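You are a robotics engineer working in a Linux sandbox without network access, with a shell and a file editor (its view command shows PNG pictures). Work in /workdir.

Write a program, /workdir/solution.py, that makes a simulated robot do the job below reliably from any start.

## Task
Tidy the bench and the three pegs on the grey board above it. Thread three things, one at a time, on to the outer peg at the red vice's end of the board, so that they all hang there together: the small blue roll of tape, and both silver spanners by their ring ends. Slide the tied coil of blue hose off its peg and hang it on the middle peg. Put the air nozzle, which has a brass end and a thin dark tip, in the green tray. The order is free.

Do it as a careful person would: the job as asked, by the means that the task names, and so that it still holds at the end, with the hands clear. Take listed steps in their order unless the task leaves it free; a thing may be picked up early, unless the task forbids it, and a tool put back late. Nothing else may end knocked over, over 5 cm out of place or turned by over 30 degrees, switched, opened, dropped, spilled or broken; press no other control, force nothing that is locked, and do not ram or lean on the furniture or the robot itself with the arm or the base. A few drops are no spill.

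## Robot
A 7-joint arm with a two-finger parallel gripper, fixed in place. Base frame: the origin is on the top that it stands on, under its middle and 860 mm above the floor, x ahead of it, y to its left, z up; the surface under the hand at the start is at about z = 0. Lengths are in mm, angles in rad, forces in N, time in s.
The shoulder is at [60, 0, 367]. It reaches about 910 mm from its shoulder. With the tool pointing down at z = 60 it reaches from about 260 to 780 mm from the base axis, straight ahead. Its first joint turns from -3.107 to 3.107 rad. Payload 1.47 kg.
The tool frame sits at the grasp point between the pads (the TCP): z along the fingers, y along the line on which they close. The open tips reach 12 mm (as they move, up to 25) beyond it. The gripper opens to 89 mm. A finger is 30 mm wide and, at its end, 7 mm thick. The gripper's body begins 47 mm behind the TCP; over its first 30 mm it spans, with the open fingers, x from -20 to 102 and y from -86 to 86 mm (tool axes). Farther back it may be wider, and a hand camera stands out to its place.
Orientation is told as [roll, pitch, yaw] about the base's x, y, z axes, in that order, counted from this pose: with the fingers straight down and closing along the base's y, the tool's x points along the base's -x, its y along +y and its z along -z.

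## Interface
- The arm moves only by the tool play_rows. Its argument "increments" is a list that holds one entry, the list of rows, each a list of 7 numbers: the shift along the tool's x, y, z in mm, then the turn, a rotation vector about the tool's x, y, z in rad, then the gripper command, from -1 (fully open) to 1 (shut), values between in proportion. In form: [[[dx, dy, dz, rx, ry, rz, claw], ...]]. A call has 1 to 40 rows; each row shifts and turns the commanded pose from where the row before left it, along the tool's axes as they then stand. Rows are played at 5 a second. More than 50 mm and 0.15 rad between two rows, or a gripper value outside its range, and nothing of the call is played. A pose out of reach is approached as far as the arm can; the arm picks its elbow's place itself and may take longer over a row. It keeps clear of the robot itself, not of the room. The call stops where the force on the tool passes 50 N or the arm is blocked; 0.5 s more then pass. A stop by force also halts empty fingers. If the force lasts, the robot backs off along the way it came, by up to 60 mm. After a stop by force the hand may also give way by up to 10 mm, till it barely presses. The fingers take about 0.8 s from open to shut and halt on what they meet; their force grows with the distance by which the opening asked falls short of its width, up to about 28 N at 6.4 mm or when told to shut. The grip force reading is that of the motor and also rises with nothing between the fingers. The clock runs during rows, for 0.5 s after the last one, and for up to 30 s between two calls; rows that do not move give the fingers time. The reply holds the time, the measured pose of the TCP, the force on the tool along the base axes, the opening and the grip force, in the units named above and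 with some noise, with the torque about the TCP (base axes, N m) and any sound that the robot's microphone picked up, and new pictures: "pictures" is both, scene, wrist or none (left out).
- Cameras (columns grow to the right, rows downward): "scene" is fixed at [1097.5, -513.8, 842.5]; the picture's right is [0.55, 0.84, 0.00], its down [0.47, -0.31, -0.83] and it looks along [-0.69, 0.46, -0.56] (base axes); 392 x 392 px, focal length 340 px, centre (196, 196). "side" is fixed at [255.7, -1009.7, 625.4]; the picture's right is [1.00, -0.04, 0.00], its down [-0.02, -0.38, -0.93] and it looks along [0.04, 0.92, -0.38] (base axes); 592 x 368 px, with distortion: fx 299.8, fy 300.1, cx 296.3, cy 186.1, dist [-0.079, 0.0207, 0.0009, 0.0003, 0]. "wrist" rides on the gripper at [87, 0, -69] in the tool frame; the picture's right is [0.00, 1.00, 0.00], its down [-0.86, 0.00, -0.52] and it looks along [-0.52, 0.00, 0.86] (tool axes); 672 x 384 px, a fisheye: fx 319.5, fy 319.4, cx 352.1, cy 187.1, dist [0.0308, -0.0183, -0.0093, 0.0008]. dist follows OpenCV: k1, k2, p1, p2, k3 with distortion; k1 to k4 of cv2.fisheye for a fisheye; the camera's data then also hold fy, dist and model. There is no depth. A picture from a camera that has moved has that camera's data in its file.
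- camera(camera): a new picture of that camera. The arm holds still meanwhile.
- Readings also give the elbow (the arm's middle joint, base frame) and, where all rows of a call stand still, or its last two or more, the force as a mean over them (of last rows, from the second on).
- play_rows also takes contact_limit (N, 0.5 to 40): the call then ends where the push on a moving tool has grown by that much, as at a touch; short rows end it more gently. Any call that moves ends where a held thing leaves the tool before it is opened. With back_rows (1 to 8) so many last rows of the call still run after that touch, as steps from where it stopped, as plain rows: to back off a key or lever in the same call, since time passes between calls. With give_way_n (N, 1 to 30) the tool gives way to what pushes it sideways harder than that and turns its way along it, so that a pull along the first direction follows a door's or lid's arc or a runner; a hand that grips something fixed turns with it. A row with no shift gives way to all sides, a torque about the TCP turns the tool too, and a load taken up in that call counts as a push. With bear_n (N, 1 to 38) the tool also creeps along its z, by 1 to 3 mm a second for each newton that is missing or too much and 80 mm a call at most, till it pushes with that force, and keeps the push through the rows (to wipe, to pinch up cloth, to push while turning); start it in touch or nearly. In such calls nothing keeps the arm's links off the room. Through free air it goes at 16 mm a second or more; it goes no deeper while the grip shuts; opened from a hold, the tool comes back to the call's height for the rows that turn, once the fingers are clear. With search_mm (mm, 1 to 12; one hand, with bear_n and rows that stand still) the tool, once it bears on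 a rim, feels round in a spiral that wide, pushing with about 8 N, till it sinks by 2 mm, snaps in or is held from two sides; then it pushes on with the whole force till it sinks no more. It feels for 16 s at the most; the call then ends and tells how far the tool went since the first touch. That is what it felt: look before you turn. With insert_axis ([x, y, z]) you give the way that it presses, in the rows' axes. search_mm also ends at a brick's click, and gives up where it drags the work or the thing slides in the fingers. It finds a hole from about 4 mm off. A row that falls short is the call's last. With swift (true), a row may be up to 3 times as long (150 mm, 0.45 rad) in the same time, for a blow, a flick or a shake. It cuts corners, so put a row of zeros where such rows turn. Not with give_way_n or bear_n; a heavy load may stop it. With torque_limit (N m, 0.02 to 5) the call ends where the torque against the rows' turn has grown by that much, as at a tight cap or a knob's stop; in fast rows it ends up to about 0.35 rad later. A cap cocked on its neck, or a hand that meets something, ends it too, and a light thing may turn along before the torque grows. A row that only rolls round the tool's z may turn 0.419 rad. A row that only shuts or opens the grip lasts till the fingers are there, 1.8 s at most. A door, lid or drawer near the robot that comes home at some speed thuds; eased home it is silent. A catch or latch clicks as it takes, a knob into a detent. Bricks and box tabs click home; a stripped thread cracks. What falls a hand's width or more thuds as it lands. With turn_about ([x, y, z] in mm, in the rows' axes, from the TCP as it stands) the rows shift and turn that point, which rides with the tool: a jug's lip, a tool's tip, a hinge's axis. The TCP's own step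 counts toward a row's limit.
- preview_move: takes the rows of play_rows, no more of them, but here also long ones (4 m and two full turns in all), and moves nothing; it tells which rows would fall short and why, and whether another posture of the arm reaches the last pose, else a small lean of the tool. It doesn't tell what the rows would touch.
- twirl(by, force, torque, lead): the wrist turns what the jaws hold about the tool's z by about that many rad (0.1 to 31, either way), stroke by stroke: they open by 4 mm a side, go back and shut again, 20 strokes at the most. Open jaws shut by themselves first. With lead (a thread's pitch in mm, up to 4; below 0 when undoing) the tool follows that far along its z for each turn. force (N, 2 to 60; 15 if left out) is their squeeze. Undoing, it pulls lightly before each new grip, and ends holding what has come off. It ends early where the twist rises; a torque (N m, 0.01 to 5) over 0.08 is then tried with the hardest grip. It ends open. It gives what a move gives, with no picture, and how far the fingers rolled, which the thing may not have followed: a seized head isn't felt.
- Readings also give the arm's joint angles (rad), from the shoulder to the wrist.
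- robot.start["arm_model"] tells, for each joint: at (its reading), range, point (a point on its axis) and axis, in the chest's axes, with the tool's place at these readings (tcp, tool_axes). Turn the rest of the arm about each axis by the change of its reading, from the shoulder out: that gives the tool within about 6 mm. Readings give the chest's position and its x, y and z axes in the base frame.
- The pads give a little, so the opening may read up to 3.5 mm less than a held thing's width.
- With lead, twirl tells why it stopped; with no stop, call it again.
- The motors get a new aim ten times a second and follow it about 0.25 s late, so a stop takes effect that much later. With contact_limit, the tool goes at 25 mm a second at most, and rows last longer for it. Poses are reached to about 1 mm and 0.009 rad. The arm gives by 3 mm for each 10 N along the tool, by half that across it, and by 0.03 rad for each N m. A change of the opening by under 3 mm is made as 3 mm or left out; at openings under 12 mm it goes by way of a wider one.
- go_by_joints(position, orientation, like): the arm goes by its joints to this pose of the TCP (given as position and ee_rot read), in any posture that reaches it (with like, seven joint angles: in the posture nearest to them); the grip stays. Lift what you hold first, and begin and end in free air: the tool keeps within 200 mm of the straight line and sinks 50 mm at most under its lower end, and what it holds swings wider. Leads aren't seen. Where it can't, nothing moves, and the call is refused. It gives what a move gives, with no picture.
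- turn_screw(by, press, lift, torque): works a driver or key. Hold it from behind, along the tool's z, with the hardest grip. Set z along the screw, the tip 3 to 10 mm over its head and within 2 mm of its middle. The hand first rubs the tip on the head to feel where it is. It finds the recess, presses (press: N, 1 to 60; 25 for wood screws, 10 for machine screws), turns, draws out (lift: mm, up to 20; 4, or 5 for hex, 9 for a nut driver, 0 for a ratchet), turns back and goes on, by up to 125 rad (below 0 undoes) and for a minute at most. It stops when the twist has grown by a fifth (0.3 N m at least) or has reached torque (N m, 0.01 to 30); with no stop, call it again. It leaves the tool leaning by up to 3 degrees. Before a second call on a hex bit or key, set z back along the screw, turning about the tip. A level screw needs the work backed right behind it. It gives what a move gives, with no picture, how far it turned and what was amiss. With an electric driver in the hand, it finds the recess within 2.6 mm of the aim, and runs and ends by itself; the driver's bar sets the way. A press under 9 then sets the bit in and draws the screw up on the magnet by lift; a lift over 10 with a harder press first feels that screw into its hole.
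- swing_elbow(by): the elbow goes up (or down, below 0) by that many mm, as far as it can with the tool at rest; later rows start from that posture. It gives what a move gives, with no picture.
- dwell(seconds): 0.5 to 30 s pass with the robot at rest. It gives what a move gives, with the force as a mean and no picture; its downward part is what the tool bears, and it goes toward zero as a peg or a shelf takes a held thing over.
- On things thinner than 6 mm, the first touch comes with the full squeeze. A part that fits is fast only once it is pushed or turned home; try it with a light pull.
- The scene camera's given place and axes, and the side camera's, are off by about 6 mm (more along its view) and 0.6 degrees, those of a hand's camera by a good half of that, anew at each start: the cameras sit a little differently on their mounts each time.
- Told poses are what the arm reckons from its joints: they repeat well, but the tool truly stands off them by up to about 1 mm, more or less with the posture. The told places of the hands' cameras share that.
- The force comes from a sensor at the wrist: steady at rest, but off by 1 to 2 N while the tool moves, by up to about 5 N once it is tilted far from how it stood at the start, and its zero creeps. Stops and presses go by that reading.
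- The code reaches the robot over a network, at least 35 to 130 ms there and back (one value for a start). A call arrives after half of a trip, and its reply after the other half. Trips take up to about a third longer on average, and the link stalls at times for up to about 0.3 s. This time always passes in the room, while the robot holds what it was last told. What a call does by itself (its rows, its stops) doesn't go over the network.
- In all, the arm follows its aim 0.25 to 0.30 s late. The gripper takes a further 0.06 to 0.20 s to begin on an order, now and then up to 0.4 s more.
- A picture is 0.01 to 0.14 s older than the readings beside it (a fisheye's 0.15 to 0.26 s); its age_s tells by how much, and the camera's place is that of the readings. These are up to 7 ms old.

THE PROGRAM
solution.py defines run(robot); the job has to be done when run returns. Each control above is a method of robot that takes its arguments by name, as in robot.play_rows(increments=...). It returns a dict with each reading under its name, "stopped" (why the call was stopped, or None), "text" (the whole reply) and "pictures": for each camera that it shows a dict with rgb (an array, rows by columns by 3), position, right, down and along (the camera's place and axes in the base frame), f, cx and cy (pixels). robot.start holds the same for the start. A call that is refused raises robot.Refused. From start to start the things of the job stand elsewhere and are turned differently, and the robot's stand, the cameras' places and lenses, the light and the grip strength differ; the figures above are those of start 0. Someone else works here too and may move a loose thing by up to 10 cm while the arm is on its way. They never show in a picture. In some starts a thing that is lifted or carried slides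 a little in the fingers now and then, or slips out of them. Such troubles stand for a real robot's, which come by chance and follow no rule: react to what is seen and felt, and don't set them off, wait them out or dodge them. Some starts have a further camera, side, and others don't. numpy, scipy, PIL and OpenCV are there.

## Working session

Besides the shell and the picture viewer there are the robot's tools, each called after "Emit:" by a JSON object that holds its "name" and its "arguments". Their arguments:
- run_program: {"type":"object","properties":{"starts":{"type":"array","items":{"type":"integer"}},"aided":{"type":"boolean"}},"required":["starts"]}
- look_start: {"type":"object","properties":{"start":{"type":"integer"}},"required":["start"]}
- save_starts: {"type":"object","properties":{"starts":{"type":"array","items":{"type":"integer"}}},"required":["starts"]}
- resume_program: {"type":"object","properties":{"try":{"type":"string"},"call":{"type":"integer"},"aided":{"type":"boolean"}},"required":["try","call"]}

Start 0 reads:
time: 0.0
position: [295.1, -125.0, 652.6]
ee_rot: [0.0, 0.0, 0.002]
force: [0.0, 0.0, 0.0]
ft_torque: [0.0, 0.0, 0.0]
width: 88.8
finger_force: 0.1
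joint angles: [-0.731, -0.403, 0.136, 1.429, 0.063, 2.11, 2.567]
elbow: [15.0, 50.0, 657.1]
chest position: [0.0, -0.1, 367.1]
chest axes: [[1.0, 0.0004, 0.0], [-0.0004, 1.0, 0.0], [0.0, 0.0, 1.0]]
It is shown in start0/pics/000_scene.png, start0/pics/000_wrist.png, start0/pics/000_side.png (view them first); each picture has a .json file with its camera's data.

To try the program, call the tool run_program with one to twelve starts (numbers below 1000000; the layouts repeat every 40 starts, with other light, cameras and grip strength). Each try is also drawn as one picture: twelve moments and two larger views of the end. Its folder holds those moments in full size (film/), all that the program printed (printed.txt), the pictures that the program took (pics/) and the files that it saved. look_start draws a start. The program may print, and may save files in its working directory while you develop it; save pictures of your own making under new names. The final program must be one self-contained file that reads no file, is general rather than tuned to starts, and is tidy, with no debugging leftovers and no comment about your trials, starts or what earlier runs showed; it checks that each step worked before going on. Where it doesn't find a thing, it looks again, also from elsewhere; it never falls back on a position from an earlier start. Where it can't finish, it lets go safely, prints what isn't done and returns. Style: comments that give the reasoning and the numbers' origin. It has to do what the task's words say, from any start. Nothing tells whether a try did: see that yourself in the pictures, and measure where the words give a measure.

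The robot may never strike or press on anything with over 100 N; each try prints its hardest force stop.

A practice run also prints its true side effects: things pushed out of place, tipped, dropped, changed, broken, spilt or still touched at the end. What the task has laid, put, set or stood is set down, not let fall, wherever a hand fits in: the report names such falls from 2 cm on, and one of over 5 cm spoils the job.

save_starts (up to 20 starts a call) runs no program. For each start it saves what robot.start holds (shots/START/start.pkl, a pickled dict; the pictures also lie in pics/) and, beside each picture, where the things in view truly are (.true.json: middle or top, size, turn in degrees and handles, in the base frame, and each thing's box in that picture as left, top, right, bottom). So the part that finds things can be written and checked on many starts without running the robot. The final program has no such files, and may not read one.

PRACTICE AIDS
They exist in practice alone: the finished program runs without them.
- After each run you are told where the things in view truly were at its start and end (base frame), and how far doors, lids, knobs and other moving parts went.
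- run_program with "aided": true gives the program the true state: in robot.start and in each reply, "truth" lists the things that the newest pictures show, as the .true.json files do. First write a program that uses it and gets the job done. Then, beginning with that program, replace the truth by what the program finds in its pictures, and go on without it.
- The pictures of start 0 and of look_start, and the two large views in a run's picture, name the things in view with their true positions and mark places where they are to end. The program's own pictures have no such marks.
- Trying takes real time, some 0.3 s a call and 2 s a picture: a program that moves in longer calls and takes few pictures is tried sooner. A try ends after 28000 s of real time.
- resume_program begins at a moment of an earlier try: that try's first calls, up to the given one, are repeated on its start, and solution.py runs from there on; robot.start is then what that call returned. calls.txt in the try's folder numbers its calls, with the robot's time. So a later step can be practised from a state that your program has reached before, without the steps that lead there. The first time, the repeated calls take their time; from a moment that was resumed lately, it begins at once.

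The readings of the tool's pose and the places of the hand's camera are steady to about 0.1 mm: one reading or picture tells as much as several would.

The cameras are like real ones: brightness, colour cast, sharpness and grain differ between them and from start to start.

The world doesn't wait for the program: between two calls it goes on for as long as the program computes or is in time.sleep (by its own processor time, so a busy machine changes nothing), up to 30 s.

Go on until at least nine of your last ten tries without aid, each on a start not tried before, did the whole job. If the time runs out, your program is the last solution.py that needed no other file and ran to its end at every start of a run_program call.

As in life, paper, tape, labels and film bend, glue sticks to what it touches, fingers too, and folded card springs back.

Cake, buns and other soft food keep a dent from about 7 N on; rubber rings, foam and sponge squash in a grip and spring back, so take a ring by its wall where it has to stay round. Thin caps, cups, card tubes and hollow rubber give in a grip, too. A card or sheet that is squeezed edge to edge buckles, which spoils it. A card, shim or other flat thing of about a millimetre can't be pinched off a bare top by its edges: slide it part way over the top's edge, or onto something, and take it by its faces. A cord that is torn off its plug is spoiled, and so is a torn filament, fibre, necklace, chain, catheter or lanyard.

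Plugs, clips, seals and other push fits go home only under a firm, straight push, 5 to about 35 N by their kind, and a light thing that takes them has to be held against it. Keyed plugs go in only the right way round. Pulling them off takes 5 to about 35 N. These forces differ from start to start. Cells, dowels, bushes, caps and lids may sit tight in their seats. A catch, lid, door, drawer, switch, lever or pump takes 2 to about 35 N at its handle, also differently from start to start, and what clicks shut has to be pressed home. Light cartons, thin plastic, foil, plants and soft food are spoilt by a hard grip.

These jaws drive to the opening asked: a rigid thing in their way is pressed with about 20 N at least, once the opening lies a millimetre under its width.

```bash
cd /workdir; ls -laR . | head -50; cat start0/pics/*.json; nproc; free -g; python3 -c "import cv2, numpy, scipy; print(cv2.__version__, numpy.__version__, scipy.__version__)"; python3 --version; pip list 2>/dev/null
```

```text
.:
total 16
drwxr-xr-x  4 agent agent 4096 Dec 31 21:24 .
drwxr-xr-x 22 root  root  4096 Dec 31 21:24 ..
drwxr-xr-x  2 agent agent 4096 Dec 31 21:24 pics
drwxr-xr-x  3 agent agent 4096 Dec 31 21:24 start0

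./pics:
total 8
drwxr-xr-x 2 agent agent 4096 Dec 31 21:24 .
drwxr-xr-x 4 agent agent 4096 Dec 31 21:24 ..

./start0:
total 12
drwxr-xr-x 3 agent agent 4096 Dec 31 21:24 .
drwxr-xr-x 4 agent agent 4096 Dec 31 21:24 ..
drwxr-xr-x 2 agent agent 4096 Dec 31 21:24 pics

./start0/pics:
total 940
drwxr-xr-x 2 agent agent   4096 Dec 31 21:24 .
drwxr-xr-x 3 agent agent   4096 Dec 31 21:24 ..
-rw-r--r-- 1 agent agent    196 Jan  1  1970 000_scene.json
-rw-r--r-- 1 agent agent 270096 Jan  1  1970 000_scene.png
-rw-r--r-- 1 agent agent    271 Jan  1  1970 000_side.json
-rw-r--r-- 1 agent agent 320729 Jan  1  1970 000_side.png
-rw-r--r-- 1 agent agent    268 Jan  1  1970 000_wrist.json
-rw-r--r-- 1 agent agent 345821 Jan  1  1970 000_wrist.png
{"position": [1097.5, -513.8, 842.5], "right": [0.5501, 0.8351, 0.0], "down": [0.4684, -0.3086, -0.8279], "along": [-0.6913, 0.4554, -0.5609], "f": 340.4, "cx": 196.0, "cy": 196.0, "age_s": 0.125}{"position": [255.7, -1009.7, 625.4], "right": [0.9992, -0.041, 0.0], "down": [-0.0155, -0.3786, -0.9254], "along": [0.038, 0.9246, -0.379], "f": 299.8, "cx": 296.3, "cy": 186.1, "fy": 300.1, "dist": [-0.079, 0.0207, 0.0009, 0.0003, 0], "model": "radial", "age_s": 0.101}{"position": [207.7, -124.5, 722.2], "right": [-0.0004, 1.0, -0.0], "down": [0.8563, 0.0003, 0.5165], "along": [0.5165, 0.0002, -0.8563], "f": 319.5, "cx": 352.1, "cy": 187.1, "fy": 319.4, "dist": [0.0308, -0.0183, -0.0093, 0.0008], "model": "fisheye", "age_s": 0.212}2
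               total        used        free      shared  buff/cache   available
Mem:               3           0           3           0           0           3
Swap:              0           0           0
4.12.0 2.3.5 1.16.1
Python 3.13.15
```

View /workdir/start0/pics/000_scene.png

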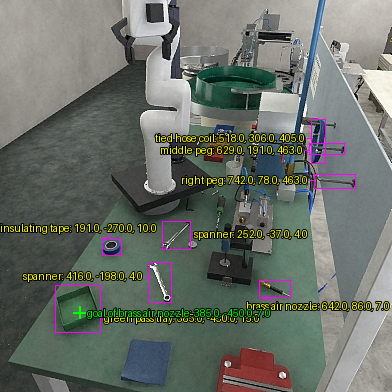

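View /workdir/start0/pics/000_wrist.png

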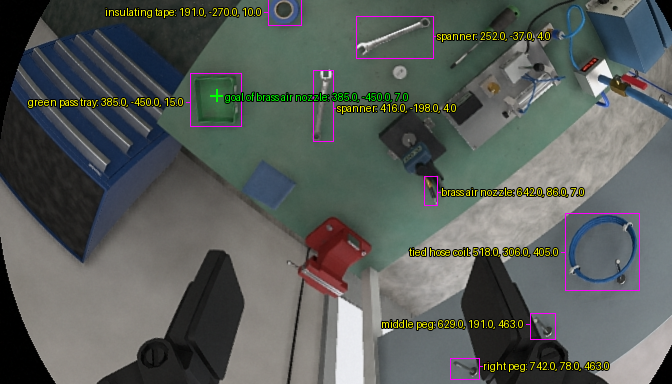

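View /workdir/start0/pics/000_side.png

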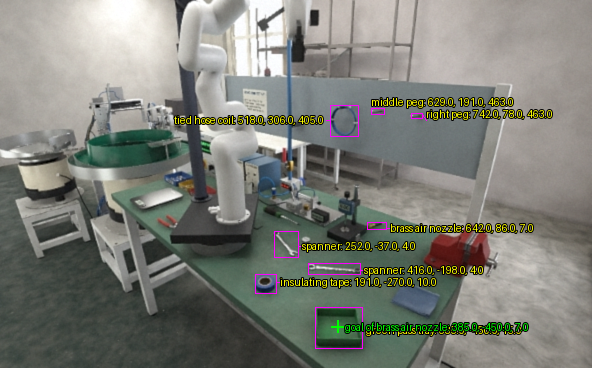

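Emit:
{"name": "save_starts", "arguments": {"starts": [0,1,2,3,4,5,6,7,8,9,10,11,12,13,14,15,16,17,18,19]}}

```text
shots/0: start.pkl, pics/000_scene.true.json, pics/000_wrist.true.json, pics/000_side.true.json
shots/1: start.pkl, pics/000_scene.true.json, pics/000_wrist.true.json, pics/000_side.true.json
shots/2: start.pkl, pics/000_scene.true.json, pics/000_wrist.true.json, pics/000_side.true.json
shots/3: start.pkl, pics/000_scene.true.json, pics/000_wrist.true.json, pics/000_side.true.json
shots/4: start.pkl, pics/000_scene.true.json, pics/000_wrist.true.json, pics/000_side.true.json
shots/5: start.pkl, pics/000_scene.true.json, pics/000_wrist.true.json, pics/000_side.true.json
shots/6: start.pkl, pics/000_scene.true.json, pics/000_wrist.true.json, pics/000_side.true.json
shots/7: start.pkl, pics/000_scene.true.json, pics/000_wrist.true.json, pics/000_side.true.json
shots/8: start.pkl, pics/000_scene.true.json, pics/000_wrist.true.json, pics/000_side.true.json
shots/9: start.pkl, pics/000_scene.true.json, pics/000_wrist.true.json, pics/000_side.true.json
shots/10: start.pkl, pics/000_scene.true.json, pics/000_wrist.true.json, pics/000_side.true.json
shots/11: start.pkl, pics/000_scene.true.json, pics/000_wrist.true.json, pics/000_side.true.json
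shots/12: start.pkl, pics/000_scene.true.json, pics/000_wrist.true.json, pics/000_side.true.json
shots/13: start.pkl, pics/000_scene.true.json, pics/000_wrist.true.json, pics/000_side.true.json
shots/14: start.pkl, pics/000_scene.true.json, pics/000_wrist.true.json, pics/000_side.true.json
shots/15: start.pkl, pics/000_scene.true.json, pics/000_wrist.true.json, pics/000_side.true.json
shots/16: start.pkl, pics/000_scene.true.json, pics/000_wrist.true.json, pics/000_side.true.json
shots/17: start.pkl, pics/000_scene.true.json, pics/000_wrist.true.json, pics/000_side.true.json
shots/18: start.pkl, pics/000_scene.true.json, pics/000_wrist.true.json, pics/000_side.true.json
shots/19: start.pkl, pics/000_scene.true.json, pics/000_wrist.true.json, pics/000_side.true.json
```

```bash
cd /workdir; ls -R shots/0; cat shots/0/pics/*.true.json; python3 -c "
import pickle,pprint
d=pickle.load(open('shots/0/start.pkl','rb'))
for k,v in d.items():
    if k=='pictures':
        for c,p in v.items():
            print(c,{a:(b.shape if a=='rgb' else b) for a,b in p.items()})
    else: print(k); pprint.pprint(v)
"
```

```text
shots/0:
pics
start.pkl

shots/0/pics:
000_scene.json
000_scene.png
000_scene.true.json
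000_side.json
000_side.png
000_side.true.json
000_wrist.json
000_wrist.png
000_wrist.true.json
{"time_s": 0.0, "things": [{"name": "insulating tape", "centre": [191.0, -270.0, 10.0], "size": [62.0, 62.0, 19.0], "yaw": 65.0, "tilt": 0, "foot_top_z": [0.0, 19.0], "box": [102, 239, 121, 255]}, {"name": "right peg", "top": [742.0, 78.0, 463.0], "size": [8.0, 70.0], "yaw": -45.0, "box": [314, 174, 355, 188]}, {"name": "spanner", "centre": [252.0, -37.0, 4.0], "size": [174.0, 30.0, 9.0], "yaw": -64.0, "tilt": 1, "foot_top_z": [-2.0, 9.0], "handles": [[252.0, -38.0, 4.0]], "box": [162, 221, 190, 249]}, {"name": "spanner", "centre": [416.0, -198.0, 4.0], "size": [174.0, 30.0, 9.0], "yaw": 169.0, "tilt": 1, "foot_top_z": [-2.0, 9.0], "handles": [[415.0, -197.0, 4.0]], "box": [149, 262, 171, 302]}, {"name": "tied hose coil", "centre": [518.0, 306.0, 405.0], "size": [131.0, 131.0, 8.0], "yaw": -45.0, "tilt": 90, "foot_top_z": [339.0, 470.0], "box": [311, 119, 325, 163]}, {"name": "middle peg", "top": [629.0, 191.0, 463.0], "size": [8.0, 70.0], "yaw": -45.0, "box": [309, 143, 344, 154]}, {"name": "brass air nozzle", "centre": [642.0, 86.0, 7.0], "size": [100.0, 16.0, 18.0], "yaw": 25.0, "tilt": 3, "foot_top_z": [-4.0, 19.0], "box": [259, 280, 290, 297]}, {"name": "green pass tray", "centre": [385.0, -450.0, 15.0], "size": [110.0, 100.0, 30.0], "yaw": 176.0, "tilt": 0, "foot_top_z": [0.0, 30.0], "box": [55, 285, 100, 332]}]}{"time_s": 0.0, "things": [{"name": "insulating tape", "centre": [191.0, -270.0, 10.0], "size": [62.0, 62.0, 19.0], "yaw": 65.0, "tilt": 0, "foot_top_z": [0.0, 19.0], "box": [255, 274, 276, 293]}, {"name": "right peg", "top": [742.0, 78.0, 463.0], "size": [8.0, 70.0], "yaw": -45.0, "box": [411, 113, 422, 118]}, {"name": "spanner", "centre": [252.0, -37.0, 4.0], "size":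 [174.0, 30.0, 9.0], "yaw": -64.0, "tilt": 1, "foot_top_z": [-2.0, 9.0], "handles": [[252.0, -38.0, 4.0]], "box": [274, 231, 298, 257]}, {"name": "spanner", "centre": [416.0, -198.0, 4.0], "size": [174.0, 30.0, 9.0], "yaw": 169.0, "tilt": 1, "foot_top_z": [-2.0, 9.0], "handles": [[415.0, -197.0, 4.0]], "box": [308, 263, 360, 274]}, {"name": "tied hose coil", "centre": [518.0, 306.0, 405.0], "size": [131.0, 131.0, 8.0], "yaw": -45.0, "tilt": 90, "foot_top_z": [339.0, 470.0], "box": [330, 105, 358, 136]}, {"name": "middle peg", "top": [629.0, 191.0, 463.0], "size": [8.0, 70.0], "yaw": -45.0, "box": [371, 108, 384, 114]}, {"name": "brass air nozzle", "centre": [642.0, 86.0, 7.0], "size": [100.0, 16.0, 18.0], "yaw": 25.0, "tilt": 3, "foot_top_z": [-4.0, 19.0], "box": [367, 222, 386, 229]}, {"name": "green pass tray", "centre": [385.0, -450.0, 15.0], "size": [110.0, 100.0, 30.0], "yaw": 176.0, "tilt": 0, "foot_top_z": [0.0, 30.0], "box": [315, 307, 362, 348]}]}{"time_s": 0.0, "things": [{"name": "insulating tape", "centre": [191.0, -270.0, 10.0], "size": [62.0, 62.0, 19.0], "yaw": 65.0, "tilt": 0, "foot_top_z": [0.0, 19.0], "box": [268, -6, 301, 25]}, {"name": "right peg", "top": [742.0, 78.0, 463.0], "size": [8.0, 70.0], "yaw": -45.0, "box": [450, 358, 479, 379]}, {"name": "spanner", "centre": [252.0, -37.0, 4.0], "size": [174.0, 30.0, 9.0], "yaw": -64.0, "tilt": 1, "foot_top_z": [-2.0, 9.0], "handles": [[252.0, -38.0, 4.0]], "box": [356, 16, 433, 58]}, {"name": "spanner", "centre": [416.0, -198.0, 4.0], "size": [174.0, 30.0, 9.0], "yaw": 169.0, "tilt": 1, "foot_top_z": [-2.0, 9.0], "handles": [[415.0, -197.0, 4.0]], "box": [313, 70, 333, 141]}, {"name": "tied hose coil", "centre": [518.0, 306.0, 405.0], "size": [131.0, 131.0, 8.0], "yaw": -45.0, "tilt": 90, "foot_top_z": [339.0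, 470.0], "box": [565, 213, 639, 290]}, {"name": "middle peg", "top": [629.0, 191.0, 463.0], "size": [8.0, 70.0], "yaw": -45.0, "box": [530, 313, 555, 339]}, {"name": "brass air nozzle", "centre": [642.0, 86.0, 7.0], "size": [100.0, 16.0, 18.0], "yaw": 25.0, "tilt": 3, "foot_top_z": [-4.0, 19.0], "box": [424, 176, 437, 205]}, {"name": "green pass tray", "centre": [385.0, -450.0, 15.0], "size": [110.0, 100.0, 30.0], "yaw": 176.0, "tilt": 0, "foot_top_z": [0.0, 30.0], "box": [190, 73, 241, 126]}]}stopped
None
text
('time: 0.0\n'
 'position: [295.1, -125.0, 652.6]\n'
 'ee_rot: [0.0, 0.0, 0.002]\n'
 'force: [0.0, 0.0, 0.0]\n'
 'ft_torque: [0.0, 0.0, 0.0]\n'
 'width: 88.8\n'
 'finger_force: 0.1\n'
 'joint angles: [-0.731, -0.403, 0.136, 1.429, 0.063, 2.11, 2.567]\n'
 'elbow: [15.0, 50.0, 657.1]\n'
 'chest position: [0.0, -0.1, 367.1]\n'
 'chest axes: [[1.0, 0.0004, 0.0], [-0.0004, 1.0, 0.0], [0.0, 0.0, 1.0]]')
time
0.0
position
[295.1, -125.0, 652.6]
ee_rot
[0.0, 0.0, 0.002]
force
[0.0, 0.0, 0.0]
ft_torque
[0.0, 0.0, 0.0]
width
88.8
finger_force
0.1
joint angles
[-0.731, -0.403, 0.136, 1.429, 0.063, 2.11, 2.567]
elbow
[15.0, 50.0, 657.1]
chest position
[0.0, -0.1, 367.1]
chest axes
[[1.0, 0.0004, 0.0], [-0.0004, 1.0, 0.0], [0.0, 0.0, 1.0]]
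scene {'position': array([1097.5, -513.8,  842.5]), 'right': array([0.5501, 0.8351, 0.    ]), 'down': array([ 0.4684, -0.3086, -0.8279]), 'along': array([-0.6913,  0.4554, -0.5609]), 'f': 340.4, 'cx': 196.0, 'cy': 196.0, 'age_s': 0.125, 'rgb': (392, 392, 3)}
wrist {'position': array([ 207.7, -124.5,  722.2]), 'right': array([-4.e-04,  1.e+00, -0.e+00]), 'down': array([8.563e-01, 3.000e-04, 5.165e-01]), 'along': array([ 5.165e-01,  2.000e-04, -8.563e-01]), 'f': 319.5, 'cx': 352.1, 'cy': 187.1, 'fy': 319.4, 'dist': array([ 0.0308, -0.0183, -0.0093,  0.0008]), 'model': 'fisheye', 'age_s': 0.212, 'rgb': (384, 672, 3)}
side {'position': array([  255.7, -1009.7,   625.4]), 'right': array([ 0.9992, -0.041 ,  0.    ]), 'down': array([-0.0155, -0.3786, -0.9254]), 'along': array([ 0.038 ,  0.9246, -0.379 ]), 'f': 299.8, 'cx': 296.3, 'cy': 186.1, 'fy': 300.1, 'dist': array([-0.079 ,  0.0207,  0.0009,  0.0003,  0.    ]), 'model': 'radial', 'age_s': 0.101, 'rgb': (368, 592, 3)}
arm_model
{'at': [-0.73129, -0.4023, 0.13666, 1.42908, 0.06213, 2.10993, 2.56755],
 'axis': [[0.0, 0.0, 1.0],
          [0.6678, 0.7443, 0.0],
          [-0.2915, 0.2615, 0.9202],
          [0.5683, 0.8211, -0.0533],
          [0.7206, -0.4654, 0.5139],
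          [0.5425, 0.8401, 0.0],
          [0.0005, -0.0004, -1.0]],
 'point': [[60.0, 0.0, 0.0],
           [60.0, 0.0, 0.0],
           [-25.4, 76.6, 269.6],
           [15.0, 50.0, 290.0],
           [231.0, -83.8, 532.4],
           [231.0, -83.8, 532.4],
           [294.9, -125.1, 435.4]],
 'range': [[-3.05433, 3.05433],
           [-2.02458, 2.05949],
           [-3.05433, 3.05433],
           [-0.05236, 3.15905],
           [-3.05433, 3.05433],
           [-1.65806, 3.10669],
           [-3.05433, 3.05433]],
 'slides': [False, False, False, False, False, False, False],
 'tcp': [295.0, -125.1, 285.6],
 'tool_axes': [[-1.0, -0.0006, -0.0005],
               [-0.0006, 1.0, -0.0004],
               [0.0005, -0.0004, -1.0]]}
```

Emit:
{"name": "save_starts", "arguments": {"starts": [20,21,22,23,24,25,26,27,28,29,30,31,32,33,34,35,36,37,38,39]}}

```text
shots/20: start.pkl, pics/000_scene.true.json, pics/000_wrist.true.json, pics/000_side.true.json
shots/21: start.pkl, pics/000_scene.true.json, pics/000_wrist.true.json, pics/000_side.true.json
shots/22: start.pkl, pics/000_scene.true.json, pics/000_wrist.true.json, pics/000_side.true.json
shots/23: start.pkl, pics/000_scene.true.json, pics/000_wrist.true.json, pics/000_side.true.json
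shots/24: start.pkl, pics/000_scene.true.json, pics/000_wrist.true.json, pics/000_side.true.json
shots/25: start.pkl, pics/000_scene.true.json, pics/000_wrist.true.json, pics/000_side.true.json
shots/26: start.pkl, pics/000_scene.true.json, pics/000_wrist.true.json, pics/000_side.true.json
shots/27: start.pkl, pics/000_scene.true.json, pics/000_wrist.true.json, pics/000_side.true.json
shots/28: start.pkl, pics/000_scene.true.json, pics/000_wrist.true.json, pics/000_side.true.json
shots/29: start.pkl, pics/000_scene.true.json, pics/000_wrist.true.json, pics/000_side.true.json
shots/30: start.pkl, pics/000_scene.true.json, pics/000_wrist.true.json, pics/000_side.true.json
shots/31: start.pkl, pics/000_scene.true.json, pics/000_wrist.true.json, pics/000_side.true.json
shots/32: start.pkl, pics/000_scene.true.json, pics/000_wrist.true.json, pics/000_side.true.json
shots/33: start.pkl, pics/000_scene.true.json, pics/000_wrist.true.json, pics/000_side.true.json
shots/34: start.pkl, pics/000_scene.true.json, pics/000_wrist.true.json, pics/000_side.true.json
shots/35: start.pkl, pics/000_scene.true.json, pics/000_wrist.true.json, pics/000_side.true.json
shots/36: start.pkl, pics/000_scene.true.json, pics/000_wrist.true.json, pics/000_side.true.json
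shots/37: start.pkl, pics/000_scene.true.json, pics/000_wrist.true.json, pics/000_side.true.json
shots/38: start.pkl, pics/000_scene.true.json, pics/000_wrist.true.json, pics/000_side.true.json
shots/39: start.pkl, pics/000_scene.true.json, pics/000_wrist.true.json, pics/000_side.true.json
```

```bash
cd /workdir; mkdir -p dev; cat > dev/summ.py <<'E'
import pickle,json,glob,numpy as np
for s in range(40):
    d=pickle.load(open(f'shots/{s}/start.pkl','rb'))
    T={}
    for f in glob.glob(f'shots/{s}/pics/*.true.json'):
        for t in json.load(open(f))['things']:
            T[(t['name'],tuple(t.get('centre',t.get('top'))))]=t
    print(s,d['position'],d['ee_rot'],list(d['pictures']),np.round(d['pictures']['scene']['position']),np.round(d['pictures']['side']['position']) if 'side' in d['pictures'] else '')
    print('    ',' | '.join(f"{k[0].split()[-1] if 'peg' not in k[0] else k[0]} {[int(x) for x in k[1]]} {int(t['yaw'])} {[int(x) for x in t['size']]}" for k,t in sorted(T.items())))
E
python3 dev/summ.py
```

```text
0 [295.1, -125.0, 652.6] [0.0, 0.0, 0.002] ['scene', 'wrist', 'side'] [1098. -514.  842.] [  256. -1010.   625.]
     nozzle [642, 86, 7] 25 [100, 16, 18] | tray [385, -450, 15] 176 [110, 100, 30] | tape [191, -270, 10] 65 [62, 62, 19] | middle peg [629, 191, 463] -45 [8, 70] | right peg [742, 78, 463] -45 [8, 70] | spanner [252, -37, 4] -64 [174, 30, 9] | spanner [416, -198, 4] 169 [174, 30, 9] | coil [518, 306, 405] -45 [131, 131, 8]
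1 [117.5, 298.4, 646.2] [0.002, -0.002, 0.002] ['scene', 'wrist', 'side'] [ 925.   -5. 1029.] [ 790. -587.  568.]
     nozzle [465, 433, 7] 73 [100, 16, 18] | tray [538, -32, 15] 71 [110, 100, 30] | tape [304, -59, 10] -80 [62, 62, 19] | middle peg [260, 580, 463] 0 [8, 70] | right peg [420, 580, 463] 0 [8, 70] | spanner [247, 101, 4] 133 [174, 30, 9] | spanner [390, 172, 4] 109 [174, 30, 9] | coil [100, 582, 405] 0 [131, 131, 8]
2 [199.7, 324.6, 591.3] [0.0, 0.0, 0.0] ['scene', 'wrist', 'side'] [ 554. -604.  809.] [1076. -343.  580.]
     nozzle [497, 472, 7] 47 [100, 16, 18] | tray [503, -37, 15] -24 [110, 100, 30] | tape [317, -81, 10] 128 [62, 62, 19] | middle peg [310, 580, 463] 0 [8, 70] | right peg [470, 580, 463] 0 [8, 70] | spanner [226, 86, 4] 175 [174, 30, 9] | spanner [470, 207, 4] -116 [174, 30, 9] | coil [150, 582, 405] 0 [131, 131, 8]
3 [317.7, -42.1, 655.0] [-0.002, 0.0, 0.0] ['scene', 'wrist', 'side'] [1105. -395.  895.] [  27. -947.  598.]
     nozzle [727, -28, 7] -78 [100, 16, 18] | tray [382, -368, 15] -120 [110, 100, 30] | tape [224, -285, 10] 10 [62, 62, 19] | middle peg [629, 191, 463] -45 [8, 70] | right peg [742, 78, 463] -45 [8, 70] | spanner [279, -51, 4] 119 [174, 30, 9] | spanner [488, -208, 4] 163 [174, 30, 9] | coil [518, 306, 405] -45 [131, 131, 8]
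4 [276.6, 161.2, 662.4] [0.002, 0.0, -0.002] ['scene', 'wrist', 'side'] [ 451.  441. 1093.] [  53. -987.  573.]
     nozzle [681, -203, 7] 24 [100, 16, 18] | tray [255, -391, 15] 17 [110, 100, 30] | tape [287, -250, 10] 135 [62, 62, 19] | middle peg [629, 191, 463] -45 [8, 70] | right peg [742, 78, 463] -45 [8, 70] | spanner [232, -91, 4] -10 [174, 30, 9] | spanner [426, -153, 4] 88 [174, 30, 9] | coil [518, 306, 405] -45 [131, 131, 8]
5 [391.3, -6.6, 555.9] [0.002, -0.002, 0.0] ['scene', 'wrist', 'side'] [ 968. -262. 1064.] [1391.   88.  711.]
     nozzle [779, 304, 7] 45 [100, 16, 18] | tray [736, -51, 15] -112 [110, 100, 30] | tape [411, -124, 10] 99 [62, 62, 19] | middle peg [410, 580, 463] 0 [8, 70] | right peg [570, 580, 463] 0 [8, 70] | spanner [252, 68, 4] 62 [174, 30, 9] | spanner [546, 49, 4] -156 [174, 30, 9] | coil [250, 582, 405] 0 [131, 131, 8]
6 [198.9, 337.5, 597.9] [0.0, -0.001, 0.0] ['scene', 'wrist', 'side'] [ 994. -143.  930.] [ 674. -639.  615.]
     nozzle [337, 198, 7] 122 [100, 16, 18] | tray [569, 24, 15] -99 [110, 100, 30] | tape [358, -75, 10] 67 [62, 62, 19] | middle peg [310, 580, 463] 0 [8, 70] | right peg [470, 580, 463] 0 [8, 70] | spanner [284, 76, 4] 156 [174, 30, 9] | spanner [506, 209, 4] -117 [174, 30, 9] | coil [150, 582, 405] 0 [131, 131, 8]
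7 [301.5, 219.8, 565.4] [-0.002, 0.002, 0.0] ['scene', 'wrist', 'side'] [ -47. -462. 1090.] [ 263. -964.  719.]Traceback (most recent call last):
  File "/workdir/dev/summ.py", line 9, in <module>
    print('    ',' | '.join(f"{k[0].split()[-1] if 'peg' not in k[0] else k[0]} {[int(x) for x in k[1]]} {int(t['yaw'])} {[int(x) for x in t['size']]}" for k,t in sorted(T.items())))
                 ~~~~~~~~~~^^^^^^^^^^^^^^^^^^^^^^^^^^^^^^^^^^^^^^^^^^^^^^^^^^^^^^^^^^^^^^^^^^^^^^^^^^^^^^^^^^^^^^^^^^^^^^^^^^^^^^^^^^^^^^^^^^^^^^^^^^^^^^^^^^^^^^^^^^^^^^^^^^^^^^^^^^
  File "/workdir/dev/summ.py", line 9, in <genexpr>
    print('    ',' | '.join(f"{k[0].split()[-1] if 'peg' not in k[0] else k[0]} {[int(x) for x in k[1]]} {int(t['yaw'])} {[int(x) for x in t['size']]}" for k,t in sorted(T.items())))
                                                                                                              ~^^^^^^^
KeyError: 'yaw'
```

```bash
cd /workdir; cat > dev/mont.py <<'E'
import pickle,numpy as np,cv2
for cam,n,cols in (('scene',12,4),('wrist',9,3),('side',9,3)):
    ims=[]
    for s in range(40):
        d=pickle.load(open(f'shots/{s}/start.pkl','rb'))
        if cam in d['pictures']:
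            im=d['pictures'][cam]['rgb'][:,:,::-1].copy()
            cv2.putText(im,str(s),(5,20),0,0.7,(0,255,255),2)
            ims.append(im)
    for k in range(0,len(ims),n):
        b=ims[k:k+n]
        while len(b)<n: b.append(np.zeros_like(ims[0]))
        cv2.imwrite(f'dev/m_{cam}_{k//n}.png',np.vstack([np.hstack(b[i:i+cols]) for i in range(0,n,cols)]))
E
python3 dev/mont.py; ls dev
```

```text
m_scene_0.png
m_scene_1.png
m_scene_2.png
m_scene_3.png
m_side_0.png
m_side_1.png
m_side_2.png
m_side_3.png
m_side_4.png
m_wrist_0.png
m_wrist_1.png
m_wrist_2.png
m_wrist_3.png
m_wrist_4.png
mont.py
summ.py
```

```bash
cd /workdir; cat > dev/summ.py <<'E'
import pickle,json,glob,numpy as np
for s in range(40):
    d=pickle.load(open(f'shots/{s}/start.pkl','rb'))
    T={}
    for f in glob.glob(f'shots/{s}/pics/*.true.json'):
        for t in json.load(open(f))['things']:
            T[(t['name'],tuple(t.get('centre',t.get('top'))))]=t
    f=lambda v:','.join(str(int(x)) for x in v)
    print(s,f(d['position']),'sc',f(d['pictures']['scene']['position']),'side' if 'side' in d['pictures'] else '',' | '.join(f"{k[0].split()[-1][:4] if 'peg' not in k[0] else k[0][:3]} {f(k[1])} {t.get('yaw',t)}" for k,t in sorted(T.items())))
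E
python3 dev/summ.py | tail -33
```

```text
7 301,219,565 sc -47,-462,1090 side nozz 607,-78,7 -172.0 | tray 419,-453,15 46.0 | tape 166,-265,10 -134.0 | mid 629,191,463 -45.0 | leve 256,468,195 {'name': 'red air valve lever', 'centre': [256.0, 468.0, 195.0], 'handles': [[255.0, 467.0, 215.0]], 'moves': 'turns', 'axis': [0.71, 0.71, 0.0], 'pivot': [263.0, 475.0, 140.0], 'now': 0.0, 'shut_open': [90.0, 0.0], 'box': [58, 155, 69, 170]} | rig 742,78,463 -45.0 | span 139,-198,4 -134.0 | span 375,-308,4 14.0 | coil 518,306,405 -45.0
8 290,262,604 sc 751,636,1022 side nozz 392,479,7 -71.0 | tray 436,42,15 6.0 | tape 260,-12,10 -129.0 | mid 260,580,463 0.0 | rig 420,580,463 0.0 | span 230,97,4 157.0 | span 521,194,4 -122.0 | coil 100,582,405 0.0
9 366,70,591 sc 924,227,1067 side nozz 445,401,7 -68.0 | tray 540,-66,15 34.0 | tape 314,15,10 -79.0 | mid 310,580,463 0.0 | rig 470,580,463 0.0 | span 228,128,4 -95.0 | span 519,175,4 4.0 | coil 150,582,405 0.0
10 328,302,583 sc 1128,259,991 side nozz 451,435,7 96.0 | tray 674,-81,15 35.0 | tape 408,-64,10 -144.0 | mid 360,580,463 0.0 | rig 520,580,463 0.0 | span 274,65,4 145.0 | span 568,79,4 -33.0 | coil 200,582,405 0.0
11 353,-167,620 sc -343,-504,1060 side nozz 283,-426,7 -169.0 | tray 28,-635,15 19.0 | tape 37,-239,10 69.0 | mid 580,-260,463 -90.0 | rig 580,-420,463 -90.0 | span 68,-514,4 -15.0 | span 134,-171,4 -76.0 | coil 582,-100,405 -90.0
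12 319,-24,621 sc 763,-583,1091 side nozz 605,-138,7 -12.0 | tray 502,-450,15 -72.0 | tape 253,-204,10 96.0 | mid 665,156,463 -45.0 | rig 778,43,463 -45.0 | span 250,-8,4 -107.0 | span 502,-249,4 75.0 | coil 553,271,405 -45.0
13 322,-222,625 sc 533,-787,978 side nozz 700,-246,7 9.0 | tray 300,-281,15 -157.0 | tape 214,-194,10 106.0 | mid 629,191,463 -45.0 | rig 742,78,463 -45.0 | span 207,1,4 -137.0 | span 449,-189,4 109.0 | coil 518,306,405 -45.0
14 455,190,554 sc -82,490,1102 side nozz 511,300,7 -176.0 | tray 600,23,15 37.0 | tape 309,-45,10 30.0 | mid 310,580,463 0.0 | rig 470,580,463 0.0 | span 279,95,4 52.0 | span 421,167,4 -126.0 | coil 150,582,405 0.0
15 280,227,600 sc 1116,-87,879 side nozz 538,353,7 11.0 | tray 665,14,15 116.0 | tape 289,12,10 151.0 | mid 360,580,463 0.0 | rig 520,580,463 0.0 | span 262,118,4 -15.0 | span 424,158,4 -118.0 | coil 200,582,405 0.0
16 462,-16,562 sc 871,152,1059 side nozz 364,510,7 156.0 | tray 518,12,15 176.0 | tape 394,77,10 147.0 | mid 310,580,463 0.0 | rig 470,580,463 0.0 | span 189,127,4 -172.0 | span 511,168,4 -167.0 | coil 150,582,405 0.0
17 91,-306,649 sc -544,-1215,1108 side nozz 302,-793,7 69.0 | tray 8,-666,15 120.0 | tape 6,-445,10 126.0 | mid 580,-410,463 -90.0 | rig 580,-570,463 -90.0 | span 50,-305,4 121.0 | span 184,-494,4 92.0 | coil 582,-250,405 -90.0
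18 318,-36,641 sc 1194,-276,1232 side nozz 579,314,7 -67.0 | tray 648,-28,15 -48.0 | tape 407,-4,10 163.0 | mid 310,580,463 0.0 | rig 470,580,463 0.0 | span 280,121,4 -49.0 | span 449,153,4 93.0 | coil 150,582,405 0.0
19 256,346,555 sc 1278,154,797 side nozz 624,81,7 -143.0 | tray 704,-45,15 94.0 | tape 318,-50,10 15.0 | mid 360,580,463 0.0 | rig 520,580,463 0.0 | span 238,89,4 88.0 | span 490,215,4 168.0 | coil 200,582,405 0.0
20 45,317,611 sc 681,-393,955 side nozz 525,230,7 46.0 | tray 581,-9,15 3.0 | tape 300,-8,10 -111.0 | mid 310,580,463 0.0 | rig 470,580,463 0.0 | span 185,76,4 -85.0 | span 395,181,4 -99.0 | coil 150,582,405 0.0
21 307,89,631 sc 1174,367,851 side nozz 662,286,7 -143.0 | tray 629,7,15 21.0 | tape 434,14,10 -71.0 | mid 410,580,463 0.0 | rig 570,580,463 0.0 | span 244,107,4 -168.0 | span 471,207,4 -65.0 | coil 250,582,405 0.0
22 164,275,648 sc 1115,287,915 side nozz 564,490,7 164.0 | tray 585,-24,15 -145.0 | tape 323,6,10 166.0 | mid 310,580,463 0.0 | rig 470,580,463 0.0 | span 221,107,4 175.0 | span 386,184,4 94.0 | coil 150,582,405 0.0
23 138,362,603 sc 396,-628,814 side nozz 607,435,7 128.0 | tray 786,-82,15 -38.0 | tape 396,-53,10 -20.0 | mid 410,580,463 0.0 | rig 570,580,463 0.0 | span 268,-9,4 78.0 | span 556,30,4 98.0 | coil 250,582,405 0.0
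24 315,-217,619 sc 586,-795,1040 side nozz 771,-105,7 34.0 | tray 424,-460,15 -3.0 | tape 196,-340,10 -137.0 | mid 629,191,463 -45.0 | rig 742,78,463 -45.0 | span 186,-125,4 32.0 | span 437,-199,4 -90.0 | coil 518,306,405 -45.0
25 159,278,653 sc 1278,-97,821 side nozz 544,512,7 48.0 | tray 749,28,15 -65.0 | tape 343,-84,10 162.0 | mid 360,580,463 0.0 | rig 520,580,463 0.0 | span 205,127,4 -144.0 | span 393,215,4 -36.0 | coil 200,582,405 0.0
26 392,-49,554 sc 714,-760,796 side nozz 355,-180,7 -62.0 | plun 488,7,125 {'name': 'gauge plunger', 'centre': [488.0, 7.0, 125.0], 'handles': [[488.0, 7.0, 182.0]], 'moves': 'slides', 'axis': [0.0, 0.0, 1.0], 'now': -0.0, 'shut_open': [0.0, 40.0], 'box': [226, 228, 237, 270]} | tray 133,-206,15 -7.0 | tape 211,-93,10 -162.0 | mid 629,191,463 -45.0 | rig 742,78,463 -45.0 | span 250,-23,4 -45.0 | span 429,-143,4 121.0 | coil 518,306,405 -45.0
27 354,-82,636 sc 861,525,907 side nozz 431,-185,7 5.0 | tray 189,88,15 -46.0 | tape 281,178,10 144.0 | mid 615,-205,463 -135.0 | rig 502,-318,463 -135.0 | span 310,-10,4 92.0 | span 431,205,4 89.0 | coil 730,-94,405 -135.0
28 221,323,594 sc 1063,-146,821 side nozz 354,468,7 -3.0 | tray 536,-64,15 -128.0 | tape 297,19,10 126.0 | mid 260,580,463 0.0 | rig 420,580,463 0.0 | span 173,162,4 82.0 | span 471,96,4 6.0 | coil 100,582,405 0.0
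29 180,265,634 sc 726,-446,1046 side nozz 811,301,7 -33.0 | tray 602,-56,15 27.0 | tape 338,-63,10 -148.0 | mid 410,580,463 0.0 | rig 570,580,463 0.0 | span 325,76,4 -121.0 | span 512,164,4 155.0 | coil 250,582,405 0.0
30 255,269,603 sc 1011,82,995 side nozz 340,244,7 85.0 | tray 527,-89,15 -72.0 | tape 388,13,10 75.0 | mid 310,580,463 0.0 | rig 470,580,463 0.0 | span 305,108,4 -167.0 | span 542,114,4 -35.0 | coil 150,582,405 0.0
31 329,-305,533 sc 855,-522,1022 side nozz 596,-165,7 -93.0 | tray 382,-426,15 119.0 | tape 305,-322,10 -25.0 | mid 665,156,463 -45.0 | rig 778,43,463 -45.0 | span 215,-79,4 49.0 | span 456,-213,4 -9.0 | coil 553,271,405 -45.0
32 54,316,647 sc 841,310,1075 side nozz 564,320,7 78.0 | tray 508,-15,15 -39.0 | tape 337,-67,10 -126.0 | mid 310,580,463 0.0 | rig 470,580,463 0.0 | span 219,145,4 27.0 | span 469,156,4 50.0 | coil 150,582,405 0.0
33 320,-3,622 sc 989,-269,803 side nozz 512,351,7 -14.0 | tray 572,-30,15 -26.0 | tape 375,-12,10 134.0 | mid 310,580,463 0.0 | rig 470,580,463 0.0 | span 267,57,4 -98.0 | span 561,165,4 46.0 | coil 150,582,405 0.0
34 380,91,618 sc 588,-638,1031 side nozz 542,213,7 150.0 | tray 260,-372,15 87.0 | tape 327,-131,10 -149.0 | mid 559,262,463 -45.0 | rig 672,149,463 -45.0 | span 169,77,4 158.0 | span 428,-109,4 -45.0 | coil 447,377,405 -45.0
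35 84,396,572 sc 702,-487,1411 side nozz 635,388,7 -173.0 | tray 529,-94,15 14.0 | tape 399,-90,10 10.0 | mid 410,580,463 0.0 | leve -50,512,195 {'name': 'red air valve lever', 'centre': [-50.0, 512.0, 195.0], 'handles': [[-50.0, 510.0, 215.0]], 'moves': 'turns', 'axis': [0.0, 1.0, 0.0], 'pivot': [-50.0, 522.0, 140.0], 'now': 0.0, 'shut_open': [90.0, 0.0], 'box': [128, 97, 137, 119]} | rig 570,580,463 0.0 | span 295,33,4 135.0 | span 539,149,4 -47.0 | coil 250,582,405 0.0
36 297,-233,626 sc 1108,-522,942 side nozz 616,-140,7 161.0 | tray 436,-551,15 180.0 | tape 260,-113,10 -82.0 | mid 629,191,463 -45.0 | rig 742,78,463 -45.0 | span 226,-36,4 44.0 | span 472,-259,4 136.0 | coil 518,306,405 -45.0
37 365,40,597 sc 1063,31,966 side nozz 478,126,7 -42.0 | tray 607,-58,15 14.0 | tape 412,-87,10 -28.0 | mid 310,580,463 0.0 | rig 470,580,463 0.0 | span 320,63,4 172.0 | span 558,140,4 -97.0 | coil 150,582,405 0.0
38 311,236,584 sc 946,159,1103 side nozz 485,539,7 -171.0 | tray 426,-88,15 -174.0 | tape 310,-86,10 60.0 | mid 360,580,463 0.0 | rig 520,580,463 0.0 | span 225,136,4 -14.0 | span 523,91,4 164.0 | coil 200,582,405 0.0
39 32,414,580 sc 1007,122,974 side nozz 367,488,7 142.0 | tray 601,-11,15 131.0 | tape 464,105,10 108.0 | mid 310,580,463 0.0 | leve -150,512,195 {'name': 'red air valve lever', 'centre': [-150.0, 512.0, 195.0], 'handles': [[-150.0, 510.0, 215.0]], 'moves': 'turns', 'axis': [0.0, 1.0, 0.0], 'pivot': [-150.0, 522.0, 140.0], 'now': 0.0, 'shut_open': [90.0, 0.0], 'box': [231, 103, 235, 127]} | rig 470,580,463 0.0 | span 194,148,4 -72.0 | span 525,190,4 0.0 | coil 150,582,405 0.0
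```

View /workdir/dev/m_scene_0.png

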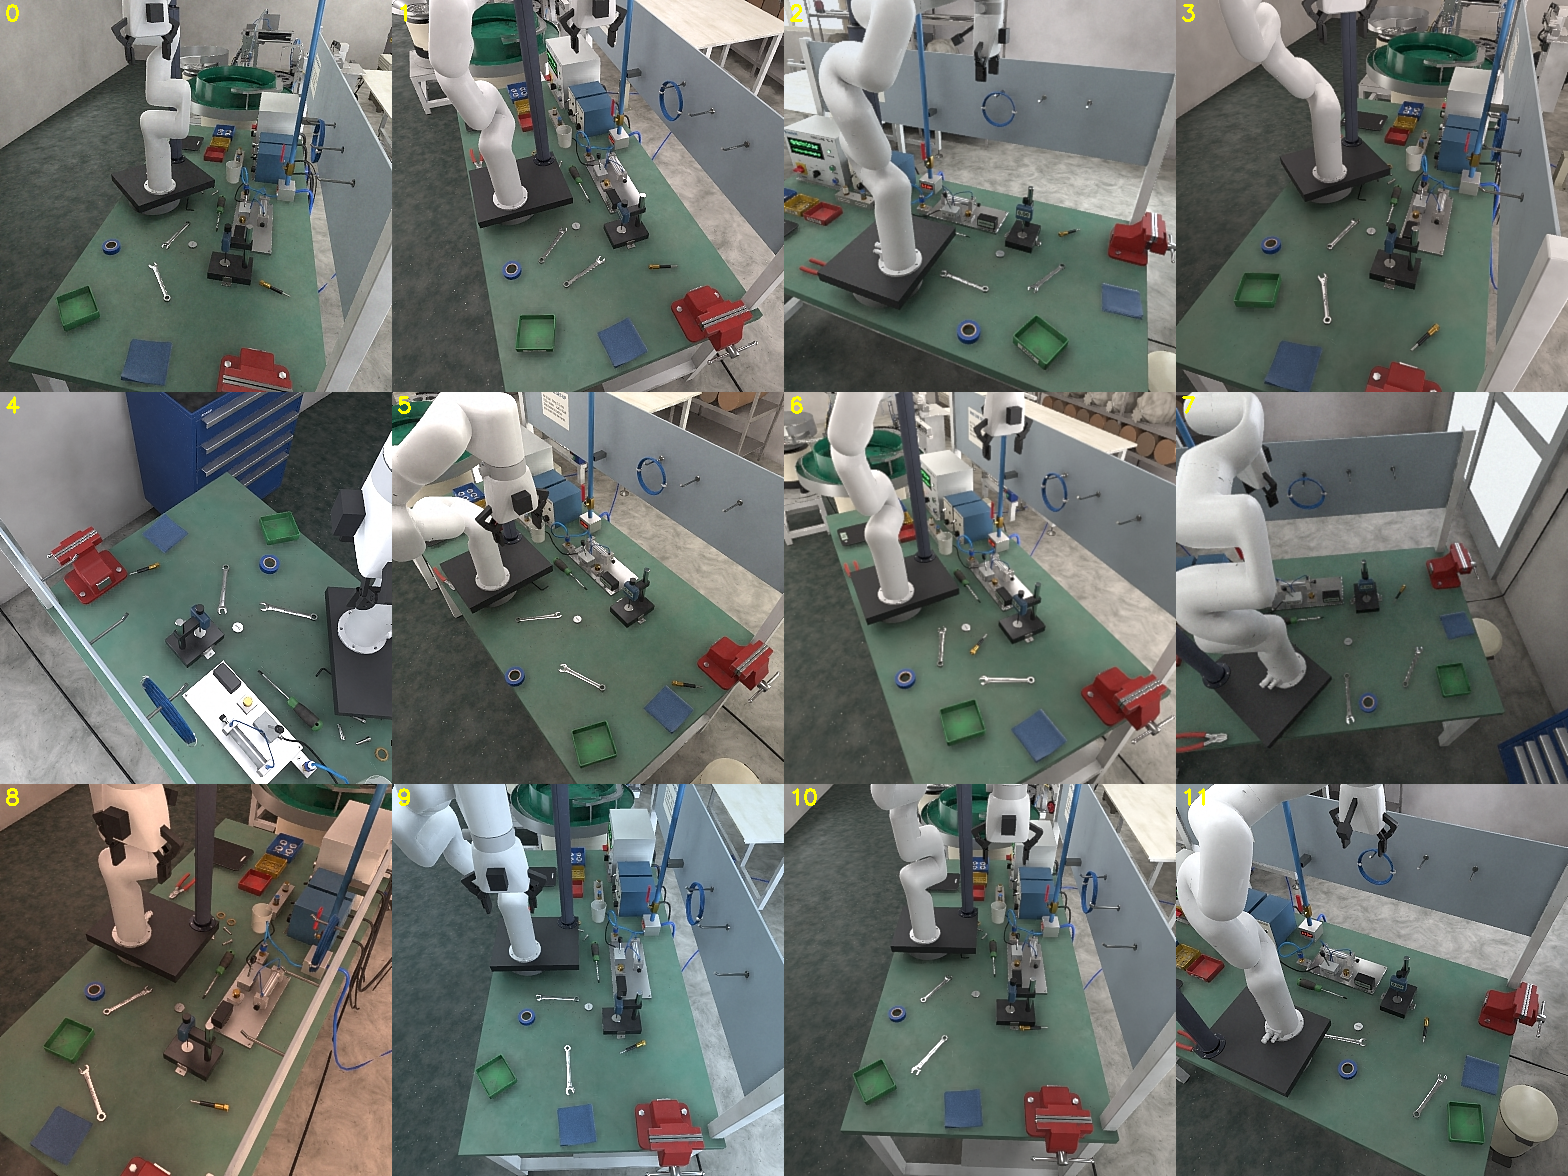

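View /workdir/dev/m_wrist_0.png

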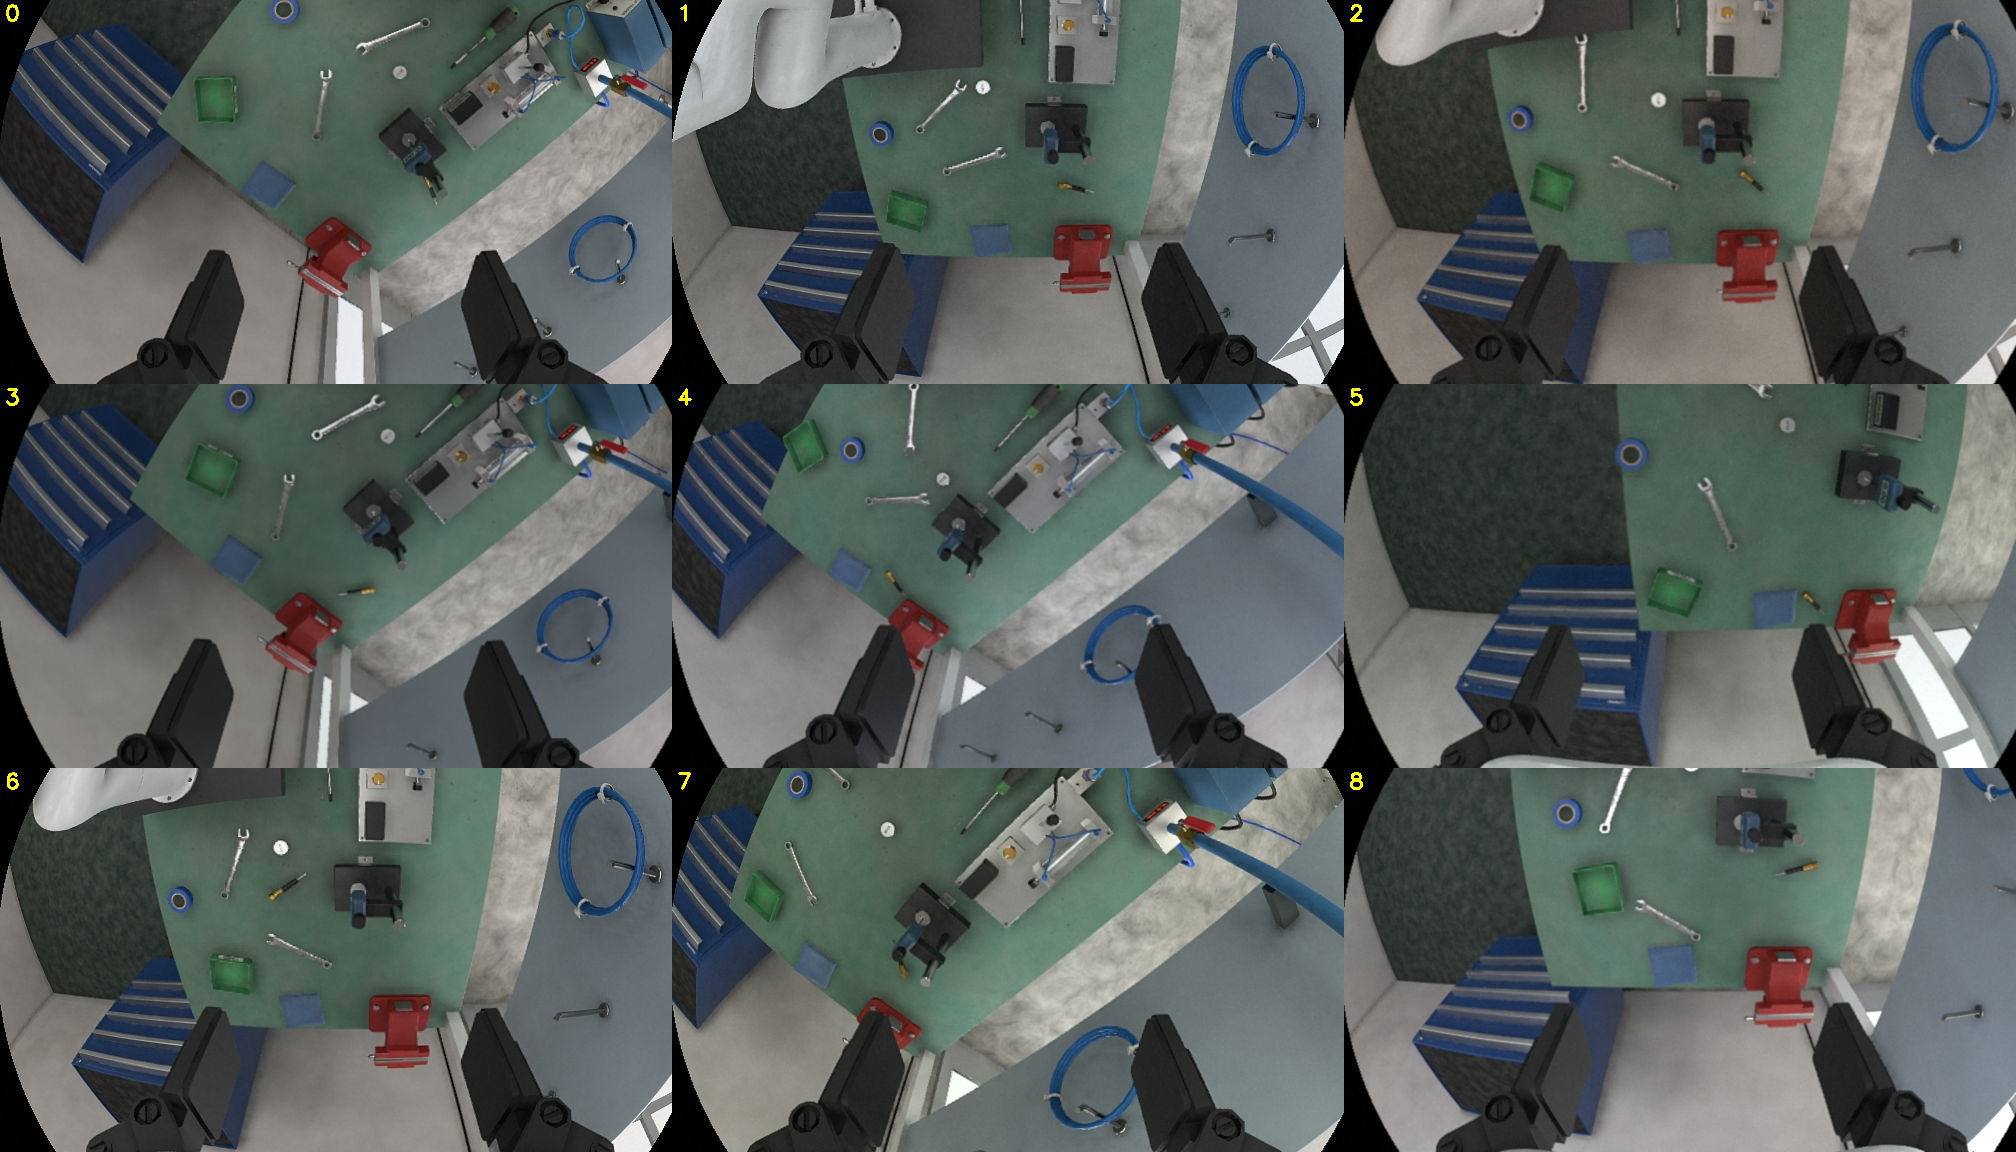

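```bash
cd /workdir; cat > dev/m2.py <<'E'
import pickle,numpy as np,cv2
ims=[]
for s in (34,26,27,11,20,7):
    d=pickle.load(open(f'shots/{s}/start.pkl','rb'))
    a=cv2.resize(d['pictures']['scene']['rgb'][:,:,::-1],(368,368)); b=d['pictures']['side']['rgb'][:,:,::-1]
    im=np.hstack([a,b]); cv2.putText(im,str(s),(5,20),0,0.7,(0,255,255),2); ims.append(im)
cv2.imwrite('dev/a.png',np.vstack([np.hstack(ims[i:i+2]) for i in range(0,6,2)]))
E
python3 dev/m2.py
```

```text
(no output)
```

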